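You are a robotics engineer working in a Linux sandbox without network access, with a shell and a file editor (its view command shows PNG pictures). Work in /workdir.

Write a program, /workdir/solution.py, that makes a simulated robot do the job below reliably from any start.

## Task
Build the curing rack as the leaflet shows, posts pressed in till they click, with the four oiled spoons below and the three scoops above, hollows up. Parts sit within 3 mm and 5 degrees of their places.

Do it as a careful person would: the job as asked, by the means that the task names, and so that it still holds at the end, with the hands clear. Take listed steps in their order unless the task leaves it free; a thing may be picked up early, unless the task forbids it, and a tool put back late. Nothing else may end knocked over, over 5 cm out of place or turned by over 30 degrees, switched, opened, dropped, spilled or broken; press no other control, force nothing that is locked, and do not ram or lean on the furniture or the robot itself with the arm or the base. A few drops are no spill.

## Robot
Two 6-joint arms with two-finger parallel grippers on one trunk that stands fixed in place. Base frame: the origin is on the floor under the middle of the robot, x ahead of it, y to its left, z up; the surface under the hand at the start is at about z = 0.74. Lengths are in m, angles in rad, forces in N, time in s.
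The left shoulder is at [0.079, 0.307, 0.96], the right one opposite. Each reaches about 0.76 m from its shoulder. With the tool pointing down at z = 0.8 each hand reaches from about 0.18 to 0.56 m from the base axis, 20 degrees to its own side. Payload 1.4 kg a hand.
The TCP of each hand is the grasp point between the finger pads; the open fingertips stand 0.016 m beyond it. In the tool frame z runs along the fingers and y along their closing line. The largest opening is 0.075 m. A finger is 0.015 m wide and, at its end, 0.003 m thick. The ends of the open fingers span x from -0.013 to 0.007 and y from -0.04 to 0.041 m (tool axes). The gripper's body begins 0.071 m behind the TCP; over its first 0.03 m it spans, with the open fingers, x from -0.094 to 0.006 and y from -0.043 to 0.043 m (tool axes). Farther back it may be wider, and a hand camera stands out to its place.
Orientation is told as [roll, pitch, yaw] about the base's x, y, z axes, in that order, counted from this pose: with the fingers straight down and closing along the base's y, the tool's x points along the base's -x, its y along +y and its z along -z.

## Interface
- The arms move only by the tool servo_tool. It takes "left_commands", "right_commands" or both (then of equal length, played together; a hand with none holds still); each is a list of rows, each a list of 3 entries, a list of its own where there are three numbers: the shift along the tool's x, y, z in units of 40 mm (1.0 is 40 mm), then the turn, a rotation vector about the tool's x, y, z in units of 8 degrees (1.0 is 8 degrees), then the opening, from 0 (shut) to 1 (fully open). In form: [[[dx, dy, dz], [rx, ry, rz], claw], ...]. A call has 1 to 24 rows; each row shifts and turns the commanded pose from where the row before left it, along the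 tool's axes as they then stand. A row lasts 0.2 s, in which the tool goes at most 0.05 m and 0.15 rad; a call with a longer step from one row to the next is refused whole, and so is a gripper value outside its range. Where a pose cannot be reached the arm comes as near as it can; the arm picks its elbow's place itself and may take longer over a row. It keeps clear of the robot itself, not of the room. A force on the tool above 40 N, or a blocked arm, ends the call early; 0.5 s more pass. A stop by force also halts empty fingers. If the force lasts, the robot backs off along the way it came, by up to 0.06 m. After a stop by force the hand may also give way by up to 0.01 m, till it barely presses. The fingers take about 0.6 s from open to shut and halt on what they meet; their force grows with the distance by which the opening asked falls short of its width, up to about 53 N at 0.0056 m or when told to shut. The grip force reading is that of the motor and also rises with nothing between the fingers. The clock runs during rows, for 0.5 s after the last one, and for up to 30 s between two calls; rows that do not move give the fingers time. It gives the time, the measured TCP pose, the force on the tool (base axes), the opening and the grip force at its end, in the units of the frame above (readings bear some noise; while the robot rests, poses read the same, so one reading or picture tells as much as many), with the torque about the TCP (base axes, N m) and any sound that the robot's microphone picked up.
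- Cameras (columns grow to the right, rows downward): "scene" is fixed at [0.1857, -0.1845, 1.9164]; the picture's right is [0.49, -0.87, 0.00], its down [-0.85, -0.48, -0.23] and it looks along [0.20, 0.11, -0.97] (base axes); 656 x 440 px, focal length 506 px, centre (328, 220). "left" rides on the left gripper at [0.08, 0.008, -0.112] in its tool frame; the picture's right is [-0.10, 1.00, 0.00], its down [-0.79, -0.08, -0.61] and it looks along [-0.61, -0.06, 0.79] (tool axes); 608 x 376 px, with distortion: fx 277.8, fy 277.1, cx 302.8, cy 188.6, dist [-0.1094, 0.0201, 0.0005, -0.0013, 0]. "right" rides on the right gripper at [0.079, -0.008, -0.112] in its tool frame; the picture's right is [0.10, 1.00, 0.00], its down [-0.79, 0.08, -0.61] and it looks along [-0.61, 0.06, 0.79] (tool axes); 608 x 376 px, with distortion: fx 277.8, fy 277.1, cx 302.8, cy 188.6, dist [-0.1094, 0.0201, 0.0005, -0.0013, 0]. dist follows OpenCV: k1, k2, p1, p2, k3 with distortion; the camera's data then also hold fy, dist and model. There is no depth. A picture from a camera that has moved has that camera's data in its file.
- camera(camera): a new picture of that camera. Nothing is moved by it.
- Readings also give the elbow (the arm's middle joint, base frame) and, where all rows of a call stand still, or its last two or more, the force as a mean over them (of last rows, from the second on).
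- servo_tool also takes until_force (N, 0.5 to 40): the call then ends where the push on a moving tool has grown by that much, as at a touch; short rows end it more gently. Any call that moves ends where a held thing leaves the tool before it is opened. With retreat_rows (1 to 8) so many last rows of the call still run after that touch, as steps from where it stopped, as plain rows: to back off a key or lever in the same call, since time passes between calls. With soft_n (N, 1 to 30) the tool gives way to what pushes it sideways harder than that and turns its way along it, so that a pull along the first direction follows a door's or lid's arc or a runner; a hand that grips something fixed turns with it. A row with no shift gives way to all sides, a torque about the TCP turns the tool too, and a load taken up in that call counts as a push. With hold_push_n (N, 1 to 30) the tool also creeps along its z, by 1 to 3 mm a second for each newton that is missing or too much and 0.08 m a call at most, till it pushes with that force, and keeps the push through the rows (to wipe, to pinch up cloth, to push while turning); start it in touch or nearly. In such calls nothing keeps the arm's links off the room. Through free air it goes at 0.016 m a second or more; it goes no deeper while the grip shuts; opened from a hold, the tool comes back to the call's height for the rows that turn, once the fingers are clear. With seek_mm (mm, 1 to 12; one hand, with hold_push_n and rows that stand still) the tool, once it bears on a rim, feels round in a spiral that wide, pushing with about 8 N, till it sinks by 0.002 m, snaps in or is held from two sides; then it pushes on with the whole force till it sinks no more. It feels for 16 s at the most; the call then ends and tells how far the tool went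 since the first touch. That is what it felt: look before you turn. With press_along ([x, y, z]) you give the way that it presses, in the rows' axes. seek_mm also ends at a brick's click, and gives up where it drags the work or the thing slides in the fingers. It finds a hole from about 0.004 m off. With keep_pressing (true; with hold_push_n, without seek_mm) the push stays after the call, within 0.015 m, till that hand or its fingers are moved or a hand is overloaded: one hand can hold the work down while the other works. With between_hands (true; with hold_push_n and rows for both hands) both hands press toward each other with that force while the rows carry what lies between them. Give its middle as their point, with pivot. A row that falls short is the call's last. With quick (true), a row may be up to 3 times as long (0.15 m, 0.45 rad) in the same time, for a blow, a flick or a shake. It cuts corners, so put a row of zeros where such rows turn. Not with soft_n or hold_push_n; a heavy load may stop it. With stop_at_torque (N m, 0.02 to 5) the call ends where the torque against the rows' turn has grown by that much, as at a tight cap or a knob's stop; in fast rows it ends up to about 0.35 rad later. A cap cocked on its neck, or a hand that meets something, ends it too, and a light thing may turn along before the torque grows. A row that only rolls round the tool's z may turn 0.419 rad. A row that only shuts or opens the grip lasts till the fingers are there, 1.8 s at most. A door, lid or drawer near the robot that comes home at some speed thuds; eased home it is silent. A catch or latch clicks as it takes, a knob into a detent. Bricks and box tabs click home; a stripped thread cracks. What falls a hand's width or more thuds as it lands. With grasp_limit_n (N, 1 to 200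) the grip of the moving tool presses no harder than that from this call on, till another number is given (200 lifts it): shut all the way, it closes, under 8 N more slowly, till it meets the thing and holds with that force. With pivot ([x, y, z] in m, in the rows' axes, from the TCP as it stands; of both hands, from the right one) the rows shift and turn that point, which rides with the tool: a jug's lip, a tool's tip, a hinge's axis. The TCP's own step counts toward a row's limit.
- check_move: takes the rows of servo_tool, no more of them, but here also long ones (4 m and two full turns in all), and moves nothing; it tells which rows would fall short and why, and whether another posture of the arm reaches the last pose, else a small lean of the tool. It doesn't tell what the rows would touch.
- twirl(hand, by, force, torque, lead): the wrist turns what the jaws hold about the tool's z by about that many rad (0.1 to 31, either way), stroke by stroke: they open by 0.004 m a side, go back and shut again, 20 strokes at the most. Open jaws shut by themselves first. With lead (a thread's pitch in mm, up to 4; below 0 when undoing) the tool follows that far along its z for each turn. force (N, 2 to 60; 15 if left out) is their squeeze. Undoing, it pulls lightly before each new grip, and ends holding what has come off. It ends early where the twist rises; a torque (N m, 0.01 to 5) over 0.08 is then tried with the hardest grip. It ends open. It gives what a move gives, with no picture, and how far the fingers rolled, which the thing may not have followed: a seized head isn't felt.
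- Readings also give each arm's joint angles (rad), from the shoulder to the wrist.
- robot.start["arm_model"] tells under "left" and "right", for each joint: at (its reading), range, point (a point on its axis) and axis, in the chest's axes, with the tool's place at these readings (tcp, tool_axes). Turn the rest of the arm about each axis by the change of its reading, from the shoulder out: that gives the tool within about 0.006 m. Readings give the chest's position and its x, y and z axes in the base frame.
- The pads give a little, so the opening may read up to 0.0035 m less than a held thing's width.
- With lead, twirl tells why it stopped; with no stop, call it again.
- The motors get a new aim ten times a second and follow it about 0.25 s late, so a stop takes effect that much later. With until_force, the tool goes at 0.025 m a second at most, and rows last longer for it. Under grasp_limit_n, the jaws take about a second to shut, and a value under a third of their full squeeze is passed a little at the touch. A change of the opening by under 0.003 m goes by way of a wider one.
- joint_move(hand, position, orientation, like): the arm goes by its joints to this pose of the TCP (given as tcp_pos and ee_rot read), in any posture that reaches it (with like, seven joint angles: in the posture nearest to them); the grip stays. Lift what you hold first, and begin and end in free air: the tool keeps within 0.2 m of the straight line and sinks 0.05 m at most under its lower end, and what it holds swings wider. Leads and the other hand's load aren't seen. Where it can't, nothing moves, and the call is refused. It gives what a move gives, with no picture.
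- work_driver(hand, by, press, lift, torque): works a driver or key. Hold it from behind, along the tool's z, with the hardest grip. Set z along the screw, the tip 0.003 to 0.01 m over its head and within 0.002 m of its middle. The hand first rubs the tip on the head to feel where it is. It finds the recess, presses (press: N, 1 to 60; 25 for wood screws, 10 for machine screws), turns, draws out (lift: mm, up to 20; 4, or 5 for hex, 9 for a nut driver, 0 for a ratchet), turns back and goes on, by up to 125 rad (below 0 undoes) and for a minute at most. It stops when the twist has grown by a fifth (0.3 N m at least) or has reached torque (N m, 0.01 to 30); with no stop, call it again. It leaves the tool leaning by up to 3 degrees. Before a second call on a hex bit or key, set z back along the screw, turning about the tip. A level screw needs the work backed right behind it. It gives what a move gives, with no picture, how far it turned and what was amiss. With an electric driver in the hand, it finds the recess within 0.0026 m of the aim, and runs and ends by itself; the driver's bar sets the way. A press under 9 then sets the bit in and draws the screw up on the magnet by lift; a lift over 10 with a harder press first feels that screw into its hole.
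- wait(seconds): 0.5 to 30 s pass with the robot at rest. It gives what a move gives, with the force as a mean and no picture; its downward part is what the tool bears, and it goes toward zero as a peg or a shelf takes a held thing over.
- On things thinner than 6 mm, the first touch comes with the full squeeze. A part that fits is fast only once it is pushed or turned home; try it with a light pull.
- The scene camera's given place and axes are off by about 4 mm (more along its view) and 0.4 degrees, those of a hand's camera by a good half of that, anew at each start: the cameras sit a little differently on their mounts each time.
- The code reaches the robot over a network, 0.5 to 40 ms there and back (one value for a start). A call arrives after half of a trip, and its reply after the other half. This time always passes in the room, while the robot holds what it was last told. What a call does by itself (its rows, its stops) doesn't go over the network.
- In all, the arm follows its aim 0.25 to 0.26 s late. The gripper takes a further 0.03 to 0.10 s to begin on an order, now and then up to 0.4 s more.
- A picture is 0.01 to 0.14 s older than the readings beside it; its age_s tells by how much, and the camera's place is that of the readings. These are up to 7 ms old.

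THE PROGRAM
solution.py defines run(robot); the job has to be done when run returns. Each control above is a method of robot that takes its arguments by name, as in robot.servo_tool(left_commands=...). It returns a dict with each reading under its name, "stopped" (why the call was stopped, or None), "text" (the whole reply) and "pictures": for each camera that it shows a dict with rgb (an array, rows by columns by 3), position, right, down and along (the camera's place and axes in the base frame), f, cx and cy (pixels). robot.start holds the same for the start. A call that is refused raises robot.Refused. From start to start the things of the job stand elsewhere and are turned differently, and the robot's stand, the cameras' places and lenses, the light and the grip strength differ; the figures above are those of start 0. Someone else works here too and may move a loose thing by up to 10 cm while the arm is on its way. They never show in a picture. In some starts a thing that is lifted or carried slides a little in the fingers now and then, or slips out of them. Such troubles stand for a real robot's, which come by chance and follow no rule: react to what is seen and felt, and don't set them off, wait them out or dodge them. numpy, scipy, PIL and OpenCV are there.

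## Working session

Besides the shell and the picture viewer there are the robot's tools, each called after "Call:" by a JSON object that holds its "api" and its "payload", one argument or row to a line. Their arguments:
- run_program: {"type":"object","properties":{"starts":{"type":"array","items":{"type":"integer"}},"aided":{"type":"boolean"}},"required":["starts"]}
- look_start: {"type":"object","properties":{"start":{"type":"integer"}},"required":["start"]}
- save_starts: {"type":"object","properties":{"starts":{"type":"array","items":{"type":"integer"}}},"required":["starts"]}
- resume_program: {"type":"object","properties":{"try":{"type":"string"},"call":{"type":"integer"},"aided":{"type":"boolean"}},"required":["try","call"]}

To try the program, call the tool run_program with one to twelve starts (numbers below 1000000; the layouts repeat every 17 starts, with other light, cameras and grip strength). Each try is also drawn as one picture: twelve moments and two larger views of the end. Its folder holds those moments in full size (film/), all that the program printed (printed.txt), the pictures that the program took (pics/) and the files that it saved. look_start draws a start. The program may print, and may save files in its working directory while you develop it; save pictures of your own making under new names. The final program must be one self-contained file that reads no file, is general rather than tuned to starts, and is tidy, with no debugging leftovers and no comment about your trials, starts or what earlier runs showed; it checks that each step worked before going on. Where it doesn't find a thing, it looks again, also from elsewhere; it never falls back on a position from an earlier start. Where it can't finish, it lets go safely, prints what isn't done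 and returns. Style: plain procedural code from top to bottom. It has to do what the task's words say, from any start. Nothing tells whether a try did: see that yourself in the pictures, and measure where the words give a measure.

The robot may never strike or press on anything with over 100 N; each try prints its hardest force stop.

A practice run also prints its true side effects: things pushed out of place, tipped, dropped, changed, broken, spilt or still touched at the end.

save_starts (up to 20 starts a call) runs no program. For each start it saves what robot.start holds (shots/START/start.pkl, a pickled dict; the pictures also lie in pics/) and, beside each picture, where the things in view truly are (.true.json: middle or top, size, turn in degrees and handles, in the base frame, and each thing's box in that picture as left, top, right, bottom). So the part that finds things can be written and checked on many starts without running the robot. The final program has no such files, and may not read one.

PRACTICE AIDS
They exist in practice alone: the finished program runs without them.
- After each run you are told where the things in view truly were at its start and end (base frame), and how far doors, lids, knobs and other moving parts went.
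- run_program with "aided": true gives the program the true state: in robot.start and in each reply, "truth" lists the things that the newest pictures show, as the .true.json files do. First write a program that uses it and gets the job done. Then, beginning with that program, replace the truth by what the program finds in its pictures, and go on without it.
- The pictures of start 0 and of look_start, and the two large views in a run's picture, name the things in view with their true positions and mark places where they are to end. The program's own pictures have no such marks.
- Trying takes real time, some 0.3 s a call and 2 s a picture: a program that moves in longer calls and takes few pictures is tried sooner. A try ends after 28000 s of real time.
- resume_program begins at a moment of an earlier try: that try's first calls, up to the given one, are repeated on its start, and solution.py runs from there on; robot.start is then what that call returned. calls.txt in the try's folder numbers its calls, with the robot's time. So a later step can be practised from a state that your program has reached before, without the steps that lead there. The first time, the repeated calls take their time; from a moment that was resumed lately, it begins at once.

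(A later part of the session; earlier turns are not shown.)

```bash
cd /workdir; cat src/30_estimate.py src/40_fit.py
```

```text
# ---------------------------------------------------------------- the estimate
#
# A thing is a dict with its kind, its pose on its parent (None, the board, a tool, ...) and its
# slot in the covariance. A tool has 18 numbers there: errors of its joints' zeros, errors that
# depend on the posture, and the error of its base.

ZERO_SIGMA = np.full(6, 1.3 * DEG)
WOBBLE_SIGMA = np.array([0.07, 0.1, 0.1, 0.15, 0.15, 0.15]) * DEG
WOBBLE_RANGE = np.array([0.03, 0.5, 0.5, 0.5, 0.3, 0.3])
BASE_SIGMA = np.array([1.5, 1.5, 2.5, 0.6 * DEG, 0.6 * DEG, 0.01 * DEG])
MOUNT_SIGMA = np.array([2.5, 2.5, 2.5, 0.3 * DEG, 0.3 * DEG, 0.3 * DEG])
FLAT_SIGMA = np.array([6, 6, 0.15, 0.1 * DEG, 0.1 * DEG, 4 * DEG])


def new_slot(state, sigma):
    start = len(state["covariance"])
    state["covariance"] = np.pad(state["covariance"], (0, len(sigma)))
    slot = slice(start, start + len(sigma))
    state["covariance"][slot, slot] = np.diag(np.square(sigma))
    return slot


def add_thing(state, kind, pose, sigma, parent=None):
    thing = dict(kind=kind, pose=pose, parent=parent, slot=new_slot(state, sigma),
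                 failures=0, fast=False, seen=False, doubtful=False, tumbled=kind == "post" and parent is None)
    state["things"].append(thing)
    return thing


def remove_thing(state, thing):
    state["things"] = [t for t in state["things"] if t is not thing and t["parent"] is not thing]


def is_among(thing, things):
    return any(thing is other for other in things)


def things_of(state, *kinds):
    return [t for t in state["things"] if t["kind"] in kinds]


def in_hand(thing):
    return "hand" in (thing["parent"] or {})


def world_pose(thing):
    return thing["pose"] if thing["parent"] is None else world_pose(thing["parent"]) @ thing["pose"]


def middle_of(thing):
    shape = SHAPES[thing["kind"]]
    return apply(world_pose(thing), (shape["low"] + shape["high"])[None] / 2)[0]


def set_pose(state, thing, pose, parent, sigma, axes=None):
    """Forgets what was known of a thing. Sigma is along its own axes or those of the pose axes."""
    thing["pose"] = pose if parent is None else inverse(world_pose(parent)) @ pose
    thing["parent"] = parent
    spread = np.diag(sigma) if axes is None else adjoint(inverse(pose) @ axes) * sigma
    slot, covariance = thing["slot"], state["covariance"]
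    covariance[slot, :] = covariance[:, slot] = 0
    covariance[slot, slot] = spread @ spread.T


def loosen(state, thing, sigma, axes=None):
    """Allows for a thing having moved by about sigma."""
    spread = np.diag(sigma) if axes is None else adjoint(inverse(world_pose(thing)) @ axes) * sigma
    state["covariance"][thing["slot"], thing["slot"]] += spread @ spread.T


def pose_tool(tool):
    """Sets a tool's true pose, and how it depends on the arm's errors, from the joint readings."""
    base = true_base(tool)
    frames = joint_frames(base, true_angles(tool))
    tool["pose"] = frames[-1]
    back = inverse(frames[-1])
    joints = np.array([adjoint(back @ f)[:, 3 + axis] for f, axis in zip(frames, JOINT_AXES)]).T
    tool["jacobian"] = np.hstack([joints, joints, adjoint(back @ base)])


def true_base(tool):
    return tool["base"] @ motion(tool["errors"][12:])


def true_angles(tool):
    return tool["angles"] + tool["droop"] + tool["errors"][:6] + tool["errors"][6:12]


def readings_for(tool, angles):
    """The joint readings at which the arm truly stands in a posture."""
    return angles - droop(angles) - tool["errors"][:6] - tool["errors"][6:12]


def unsettle(state, tool, kept=np.zeros(6), size=1.0):
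    """Lets what is known of the errors that depend on an arm's posture and load fade."""
    wobble = slice(tool["slot"].start + 6, tool["slot"].start + 12)
    covariance = state["covariance"]
    covariance[wobble, :] *= kept[:, None]
    covariance[:, wobble] *= kept
    covariance[wobble, wobble] += np.diag((size * WOBBLE_SIGMA) ** 2 * (1 - kept ** 2))
    tool["errors"][6:12] *= kept
    pose_tool(tool)


def set_posture(state, hand, angles, opening):
    tool = state["tools"][hand]
    kept = np.exp(-length(angles - tool["angles"]) / WOBBLE_RANGE)
    tool.update(angles=angles, droop=droop(angles), opening=opening)
    for finger, side in zip(tool["fingers"], (1, -1)):
        finger["pose"] = shift(0, side * opening / 2, 0)
    unsettle(state, tool, kept)


def jacobian(state, thing, frame):
    """How the numbers of the estimate move a thing, as a motion in the axes of frame."""
    result = np.zeros((6, len(state["covariance"])))
    back = inverse(frame)
    while thing is not None:
        if thing["slot"] is not None:
            result[:, thing["slot"]] = adjoint(back @ world_pose(thing)) @ thing.get("jacobian", np.eye(6))
        thing = thing["parent"]
    return result


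def fuse(state, rows, information, gradient):
    """Kalman update with a measurement of the motion rows @ numbers."""
    spread = state["covariance"] @ rows.T
    gain = spread @ np.linalg.inv(np.eye(6) + information @ rows @ spread)
    change = gain @ gradient
    covariance = state["covariance"] - gain @ information @ spread.T
    state["covariance"] = (covariance + covariance.T) / 2
    for tool in state["tools"].values():
        tool["errors"] += change[tool["slot"]]
        pose_tool(tool)
    for thing in state["things"] + [tool["camera"] for tool in state["tools"].values()]:
        if thing["slot"] is not None:
            thing["pose"] = thing["pose"] @ motion(change[thing["slot"]])


def read_pose(reply, hand):
    pose = shift(*np.array(reply[hand + "_tcp_pos"]) * 1000 - [0, 0, TABLE_HEIGHT])
    pose[:3, :3] = Rotation.from_euler("xyz", reply[hand + "_ee_rot"]).as_matrix()
    return pose @ turn(1, np.pi)


def read_camera(picture):
    pose = shift(*np.array(picture["position"]) * 1000 - [0, 0, TABLE_HEIGHT])
    u, _, v = np.linalg.svd(np.array([picture["right"], picture["down"], picture["along"]]).T)
    pose[:3, :3] = u @ v
    return pose


def listen(state, reply):
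    state["snaps"] += any(sound in str(reply.get("heard")) for sound in ("snap", "click"))


def take_readings(state, reply):
    state["reply"] = reply
    for hand, tool in state["tools"].items():
        angles, _ = joint_angles(tool["base"], read_pose(reply, hand))
        set_posture(state, hand, angles, 1000 * reply[hand + "_gripper_width"])


def new_state(robot):
    start = robot.start
    state = dict(robot=robot, covariance=np.zeros((0, 0)), things=[], lost=[], missed=[], tools={},
                 snaps=0, surveys=0, random=np.random.default_rng(0))
    chest = np.array(start["chest position"]) * 1000 - [0, 0, TABLE_HEIGHT]
    for hand, side in SIDE.items():
        mount = inverse(read_pose(start, hand)) @ read_camera(start["pictures"][hand])
        tool = dict(hand=hand, parent=None, base=shift(*chest + [60, 300 * side, 0]), mount=mount,
                    slot=new_slot(state, np.r_[ZERO_SIGMA, WOBBLE_SIGMA, BASE_SIGMA]),
                    errors=np.zeros(18), angles=np.zeros(6), command=read_pose(start, hand),
                    claw=1.0, held=None, tints=[], barred=[])
        tool["camera"] = dict(parent=tool, pose=mount, slot=new_slot(state, MOUNT_SIGMA))
        parts = [dict(kind=kind, parent=tool, pose=np.eye(4), slot=None)
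                 for kind in ("finger+", "finger-", "palm")]
        tool["fingers"] = parts[:2]
        state["things"] += parts
        state["tools"][hand] = tool
    state["board"] = add_thing(state, "board", shift(z=-100), np.zeros(6))
    state["board"]["adrift"] = False
    take_readings(state, start)
    return state


# ---------------------------------------------------------------- fitting outlines to pictures
#
# Colours are (brightness, redness, blueness) as logarithms, relative to the table's colour.
# For each material: the colour of a level face, that of an upright one, and their spread.

LOOKS = np.array([
    [(0.00, 0.00, 0.00), (0.00, 0.00, 0.00), (0.28, 0.05, 0.05)],
    [(0.24, 0.42, -0.29), (-0.55, 0.42, -0.34), (0.25, 0.07, 0.08)],
    [(0.45, 0.37, -0.14), (-0.45, 0.41, -0.22), (0.28, 0.07, 0.07)],
    [(0.50, 0.37, -0.15), (-0.05, 0.45, -0.25), (0.30, 0.08, 0.08)],
    [(0.61, 0.24, -0.08), (0.00, 0.30, -0.20), (0.28, 0.07, 0.10)],
    [(0.30, 0.31, -0.22), (0.10, 0.31, -0.22), (0.25, 0.06, 0.14)],
    [(-0.22, 0.31, -0.01), (-1.05, 0.32, -0.12), (0.33, 0.10, 0.07)],
    [(-0.70, 0.49, -0.35), (-0.70, 0.49, -0.35), (0.45, 0.15, 0.18)],
    [(-1.40, 0.43, -0.11), (-1.40, 0.43, -0.11), (0.55, 0.14, 0.10)],
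    [(0.70, 0.17, 0.07), (0.60, 0.17, 0.07), (0.30, 0.07, 0.08)],
    [(-0.55, 0.18, 0.06), (-0.75, 0.19, 0.05), (0.30, 0.06, 0.06)],
    [(-0.55, 0.18, 0.06), (-0.75, 0.19, 0.05), (0.30, 0.06, 0.06)]])
TABLE_TINT = np.array([0.8, -0.18, -0.09])
VIEW_SIGMA = np.array([0.15, 0.15, 0.15, 0.08 * DEG, 0.08 * DEG, 0.08 * DEG])
SWELL_SIGMA = 0.5
UNEVENNESS = {"spoon": 0.6, "scoop": 0.9}


def log_colour(rgb):
    logs = np.log(np.maximum(rgb, 0) + np.float32(5))
    return np.stack([logs.mean(-1), logs[..., 0] - logs[..., 1], logs[..., 2] - logs[..., 1]], -1)


def plain_colour(colour):
    green = colour[..., 0] - (colour[..., 1] + colour[..., 2]) / 3
    return np.exp(np.stack([green + colour[..., 1], green, green + colour[..., 2]], -1)) - 5


def project(view, points):
    """Pixels of points in the camera's axes; those outside the lens's field land far off."""
    depth = np.maximum(points[..., 2], 1)
    x, y = points[..., 0] / depth, points[..., 1] / depth
    k1, k2, p1, p2, k3 = view["dist"]
    r = np.minimum(x * x + y * y, 3)
    scale = 1 + r * (k1 + r * (k2 + r * k3))
    u = x * scale + 2 * p1 * x * y + p2 * (r + 2 * x * x)
    v = y * scale + p1 * (r + 2 * y * y) + 2 * p2 * x * y
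    pixels = np.stack([view["f"] * u + view["cx"], view["fy"] * v + view["cy"]], -1)
    return np.where(((r < 3) & (depth > 1))[..., None], pixels, -1000).astype(np.float32)


def in_picture(view, pixels, border):
    return ((pixels > border) & (pixels < view["size"] - 1 - border)).all(-1)


def sample(image, pixels):
    return cv2.remap(image, pixels[..., 0], pixels[..., 1], cv2.INTER_LINEAR, borderMode=cv2.BORDER_REPLICATE)


def new_view(state, hand, picture):
    """Prepares a picture: the arm's posture in it and the colour of the table in its light."""
    tool = state["tools"][hand]
    rgb = cv2.GaussianBlur(picture["rgb"].astype(np.float32), (0, 0), 0.6)
    angles, _ = joint_angles(tool["base"], read_camera(picture) @ inverse(tool["mount"]))
    view = {key: picture[key] for key in ("f", "fy", "cx", "cy", "dist")}
    view.update(hand=hand, rgb=rgb, size=np.array(rgb.shape[1::-1]), mount=tool["mount"], angles=angles,
                opening=tool["opening"])
    colours = log_colour(rgb[2::4, 2::4]).reshape(-1, 3)
    if tool["tints"]:
        table = np.median(tool["tints"], 0)
    else:
        table = np.median(log_colour(rgb[320:360, 220:390]).reshape(-1, 3), 0) + TABLE_TINT
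    for width in (0.08, 0.06, 0.05, 0.04):
        near = length((colours - table) / [0.7, width, width]) < 1
        if near.mean() > 0.04:
            table = np.median(colours[near], 0)
    if near.mean() > 0.1:
        tool["tints"].append(table)
    view["table"] = table
    return view


def recall(state, view):
    """Puts the estimate's arm where it stood for a view."""
    set_posture(state, view["hand"], view["angles"], view["opening"])
    return state["tools"][view["hand"]]["camera"]


def stage(state, view):
    """The things that may show in a view, with their poses."""
    other = state["tools"][OTHER[view["hand"]]]
    return [(thing, world_pose(thing)) for thing in state["things"] if thing["parent"] is not other]


def cast(scene, eye, rays):
    """What the rays meet first: distance, index in the scene (-1: table), material and normal."""
    distance = eye[2] / np.maximum(-rays[:, 2], 1e-3)
    owner = np.full(len(rays), -1)
    material = np.full(len(rays), TABLE)
    normal = np.tile([0.0, 0.0, 1.0], (len(rays), 1))
    for index, (thing, pose) in enumerate(scene):
        shape = SHAPES[thing["kind"]]
        origin = (eye - pose[:3, 3]) @ pose[:3, :3]
        local = rays @ pose[:3, :3] + 1e-9
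        a, b = (shape["low"] - origin) / local, (shape["high"] - origin) / local
        near = np.flatnonzero(np.maximum(np.minimum(a, b).max(1), 0) < np.minimum(np.maximum(a, b).min(1), distance))
        if not len(near):
            continue
        planes = shape["planes"]
        slope = local[near].astype(np.float32) @ planes[:, :3].T + np.float32(1e-9)
        crossing = -(planes[:, :3] @ origin + planes[:, 3]).astype(np.float32) / slope
        entries = np.where(slope < 0, crossing, np.float32(0))
        enter = np.maximum.reduceat(entries, shape["starts"], 1)
        leave = np.minimum.reduceat(np.where(slope > 0, crossing, np.float32(1e9)), shape["starts"], 1)
        first = np.where((enter < leave) & (enter > 0), enter, np.float32(1e9)).min(1)
        hit = first < distance[near]
        near, first = near[hit], first[hit]
        facing = planes[(entries[hit] == first[:, None]).argmax(1), :3]
        distance[near], owner[near], material[near] = first, index, shape["material"]
        normal[near] = facing @ pose[:3, :3].T
        spot = origin + local[near] * first[:, None]
        for x, y, z, a, b in shape["holes"]:
            material[near[length((spot - [x, y, z]) / [a, b, 0.3]) < 1]] = shape["lining"]
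    return distance, owner, material, normal


def render(scene, view, camera, rays):
    """Like cast, but with the colour to be expected in place of the normal. The hand casts a shadow."""
    distance, owner, material, normal = cast(scene, camera[:3, 3], rays)
    upright = (1 - np.clip(normal[:, 2], 0, 1)) ** 2.5
    colour = LOOKS[material, 0] + (LOOKS[material, 1] - LOOKS[material, 0]) * upright[:, None]
    x, y, z = apply(view["mount"] @ inverse(camera), camera[:3, 3] + rays * distance[:, None]).T
    under = np.clip([(25 - x) / 15, (x + 110) / 30, (60 - abs(y)) / 30, (70 - z) / 50], 0, 1).prod(0)
    colour[:, 0] -= (material < STEEL) * under * (0.65 * (1 - upright) + 0.9 * upright * np.clip(-z / 12, 0, 1))
    return distance, owner, material, colour


def outline(scene, index, view, camera, most):
    """Points on the edges of a thing that should show in a view, with the colours beside them."""
    thing, pose = scene[index]
    shape = SHAPES[thing["kind"]]
    to_camera = inverse(camera) @ pose
    eye = inverse(to_camera)[:3, 3]
    front = ((eye - shape["points"])[:, None] * shape["normals"]).sum(-1) > 0
    chosen = np.flatnonzero((front[:, 0] != front[:, 1]) | front[:, 0] & shape["sharp"])
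    points, tangents = shape["points"][chosen], shape["tangents"][chosen]
    pixels = project(view, apply(to_camera, points))
    along = project(view, apply(to_camera, points + 0.2 * tangents)) - pixels
    spans = length(along) / 0.2 * shape["spans"][chosen] * in_picture(view, pixels, 3)
    step = max(3, spans.sum() / most)
    picks = np.searchsorted(np.cumsum(spans), np.arange(step / 2, spans.sum(), step))
    if len(picks) < 6:
        return None
    points, pixels, along = points[picks], pixels[picks], unit(along[picks])
    across = unit(np.cross(points - eye, tangents[picks]))
    sideways = along[:, ::-1] * [1, -1]
    scale = ((project(view, apply(to_camera, points + 0.2 * across)) - pixels) * sideways).sum(1) / 0.2
    sideways, scale = sideways * np.sign(scale)[:, None], np.maximum(abs(scale), 0.05)
    beside = points + np.array([-2.2, -0.3, 0.3, 2.2])[:, None, None] * across / scale[:, None]
    hits = render(scene, view, camera, unit(beside - eye).reshape(-1, 3) @ pose[:3, :3].T)
    distance, owner, material, colour = [h.reshape((4, -1) + h.shape[1:]) for h in hits]
    before = distance < length(points - eye) - 1.5
    good = ~(before[1] & before[2]) & ~(before & (owner != index)).any(0) & (material != UNSEEN).all(0)
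    good &= (length(colour[1] - colour[2]) > 0.1) & (length(colour[0] - colour[3]) > 0.15)
    for outer, inner in ((0, 1), (3, 2)):
        rounded = shape["smooth"] & (owner[outer] == index) & (owner[inner] == index)
        good &= rounded | (length(colour[outer] - colour[inner]) < 0.3)
    if good.sum() < 6:
        return None
    return dict(pixels=pixels[good], along=along[good], sideways=sideways[good], step=step,
                rows=(scale[:, None] * np.c_[across, np.cross(points, across)])[good],
                outward=((owner[0] == index) * 1.0 - (owner[3] == index))[good],
                colours=colour[::3, good], materials=material[::3, good], points=points[good])


def edge_peaks(view, edges, reach):
    """For each outline point the likeliest edges within reach pixels: offsets and weights.

    Shadows darken both sides of an edge, so a change of hue counts for more than one of brightness.
    """
    offsets = np.arange(-int(reach) * 2 - 8, int(reach) * 2 + 9) / 2
    lines = edges["pixels"][:, None] + offsets[:, None] * edges["sideways"][:, None]
    profile = sum(sample(view["rgb"], (lines + k * edges["along"][:, None]).astype(np.float32))
                  for k in (-1.2, 0, 1.2)) / 3
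    change, grey = profile[:, 2:] - profile[:, :-2], unit(profile[:, 1:-1] + 3)
    slope = np.sqrt((change ** 2).sum(-1) - 0.92 * (change * grey).sum(-1) ** 2 + 1e-3)
    left, middle, right = slope[:, 2:-4], slope[:, 3:-3], slope[:, 4:-2]
    seen = np.stack([profile[:, :-8], profile[:, 8:]])
    expected = np.minimum(plain_colour(edges["colours"] + view["table"]), 255)[:, :, None]
    light = (seen.sum(-1, keepdims=True) + 6) / (expected.sum(-1, keepdims=True) + 6)
    hues = (log_colour(seen) - log_colour(expected * light))[..., 1:] / LOOKS[edges["materials"], 2, None, 1:]
    common, apart = np.log(light[0] * light[1])[..., 0] / 2, np.log(light[0] / light[1])[..., 0]
    misfit = ((hues[0] + hues[1]) ** 2 / 4 + (hues[0] - hues[1]) ** 2 / 2).sum(-1)
    misfit += (common / np.where(common < 0, 0.7, 0.35)) ** 2 + (apart / 0.42) ** 2
    strength = np.clip((middle - 0.8) / (0.6 + 0.012 * profile[:, 4:-4].mean(-1)), 0, 1)
    weight = ((middle > left) & (middle >= right)) * strength / (1 + (misfit / 10) ** 2)
    place = offsets[4:-4] + 0.25 * (right - left) / np.maximum(2 * middle - left - right, 1e-6)
    best = np.argsort(-weight, 1)[:, :4]
    weight = np.take_along_axis(weight, best, 1)
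    return np.take_along_axis(place, best, 1) * (weight > 0), weight


def match(state, edges, places, weights, mean, covariance, tries, blur):
    """The motion that lays the outline on the edges found, searched from several beginnings.

    A seventh number takes up how much fatter or thinner than life the thing shows.
    Blur is how many pixels the edges may lie off a well placed outline.
    """
    rows, mean = np.c_[edges["rows"], edges["outward"]], np.r_[mean, 0]
    covariance = block_diag(covariance, SWELL_SIGMA ** 2)
    precision = np.linalg.inv(covariance)
    spread = np.sqrt(((rows @ covariance) * rows).sum(1).mean())
    guesses = state["random"].normal(size=(tries, 7)) @ np.linalg.cholesky(covariance).T * 1.3 + mean
    guesses[0] = 0
    products = (rows[:, :, None] * rows[:, None]).reshape(-1, 49)
    worth = 1 / (1 + len(rows) / 40)
    for sigma in np.geomspace(max(1.5 * blur, spread * 0.5), blur, 10):
        errors = places - (guesses @ rows.T)[..., None]
        likely = weights * np.exp(-0.5 * (errors / sigma) ** 2)
        total = likely.sum(-1) + 0.1
        information = ((likely.sum(-1) / total) @ products).reshape(-1, 7, 7) * worth / sigma ** 2
        gradient = ((likely * places).sum(-1) / total) @ rows * worth / sigma ** 2
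        guesses = np.linalg.solve(information + precision, (gradient + precision @ mean)[..., None])[..., 0]
    surprise = ((guesses - mean) @ precision * (guesses - mean)).sum(1)
    best = np.argmax(np.log(total).sum(1) / 4 - surprise / 2)
    information, gradient = information[best], gradient[best]
    share = information[:6, 6] / (information[6, 6] + precision[6, 6])
    return dict(twist=guesses[best, :6], surprise=surprise[best], support=likely[best].max(-1).mean(),
                information=information[:6, :6] - np.outer(share, information[6, :6]),
                gradient=gradient[:6] - share * gradient[6])


def measure(state, thing, view, most=160, size_sigma=0.0):
    """Fits a thing to a view. Nothing is changed yet; None where too little of it shows.

    Size_sigma is the share by which its size, and so its distance, may mislead. That of a carved thing does.
    """
    camera = state["tools"][view["hand"]]["camera"]
    scene = stage(state, view)
    index = [t is thing for t, _ in scene].index(True)
    pose, eye = scene[index][1], world_pose(camera)
    rows = jacobian(state, thing, pose) - jacobian(state, camera, pose)
    noise = np.diag(VIEW_SIGMA ** 2)
    covariance = rows @ state["covariance"] @ rows.T + noise
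    twist, fit = np.zeros(6), None
    for attempt in range(4):
        scene[index] = (thing, pose @ motion(twist))
        edges = outline(scene, index, view, eye, most)
        if edges is None:
            return None
        spread = np.sqrt(((edges["rows"] @ covariance) * edges["rows"]).sum(1).max())
        blur = max(0.8, UNEVENNESS.get(thing["kind"], 0) * np.median(length(edges["rows"][:, :3])))
        reach = np.clip(2.5 * (spread + blur), 3, 30 if attempt == 0 else 3 + 2.5 * blur)
        places, weights = edge_peaks(view, edges, reach)
        fit = match(state, edges, places, weights, -twist, covariance, 24 if attempt == 0 and spread > 1.2 else 1, blur)
        gradient = fit["gradient"] + fit["information"] @ twist
        twist = twist + fit["twist"]
        if abs(edges["rows"] @ fit["twist"]).max() < 1.5:
            break
    sight = (inverse(pose) @ eye)[:3, 3]
    if thing["kind"] in CARVED and length(sight) < 200:
        size_sigma = max(size_sigma, 0.018)
    noise[:3, :3] += np.outer(sight, sight) * size_sigma ** 2
    soften = np.linalg.inv(np.eye(6) + fit["information"] @ noise)
    fit.update(rows=rows, information=soften @ fit["information"], gradient=soften @ gradient,
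               twist=twist, shown=len(edges["rows"]) * edges["step"], edges=edges)
    return fit


def presence(state, thing, view):
    """Of 100 points in a thing, how many show like it in a view, and how many like the background."""
    camera = world_pose(state["tools"][view["hand"]]["camera"])
    points = apply(world_pose(thing), SHAPES[thing["kind"]]["inside"])
    pixels = project(view, apply(inverse(camera), points))
    shown = in_picture(view, pixels, 3)
    if not shown.any():
        return 0, 0
    rays = unit(points[shown] - camera[:3, 3])
    others = [entry for entry in stage(state, view) if entry[0] is not thing]
    front, behind = render([(thing, world_pose(thing))], view, camera, rays), render(others, view, camera, rays)
    seen = log_colour(sample(view["rgb"], pixels[None, shown])[0])
    own, other = [log_colour(np.minimum(plain_colour(hit[3] + view["table"]), 255)) for hit in (front, behind)]
    spread = [0.6, 0.08, 0.12]
    telling = (front[0] < behind[0]) & (length((own - other) / spread) > 2) & (behind[2] != UNSEEN)
    alike = length((seen - own) / spread) < length((seen - other) / spread)
    return (telling & alike).sum(), (telling & ~alike).sum()


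def accept(state, fit):
    fuse(state, fit["rows"], fit["information"], fit["gradient"])
```

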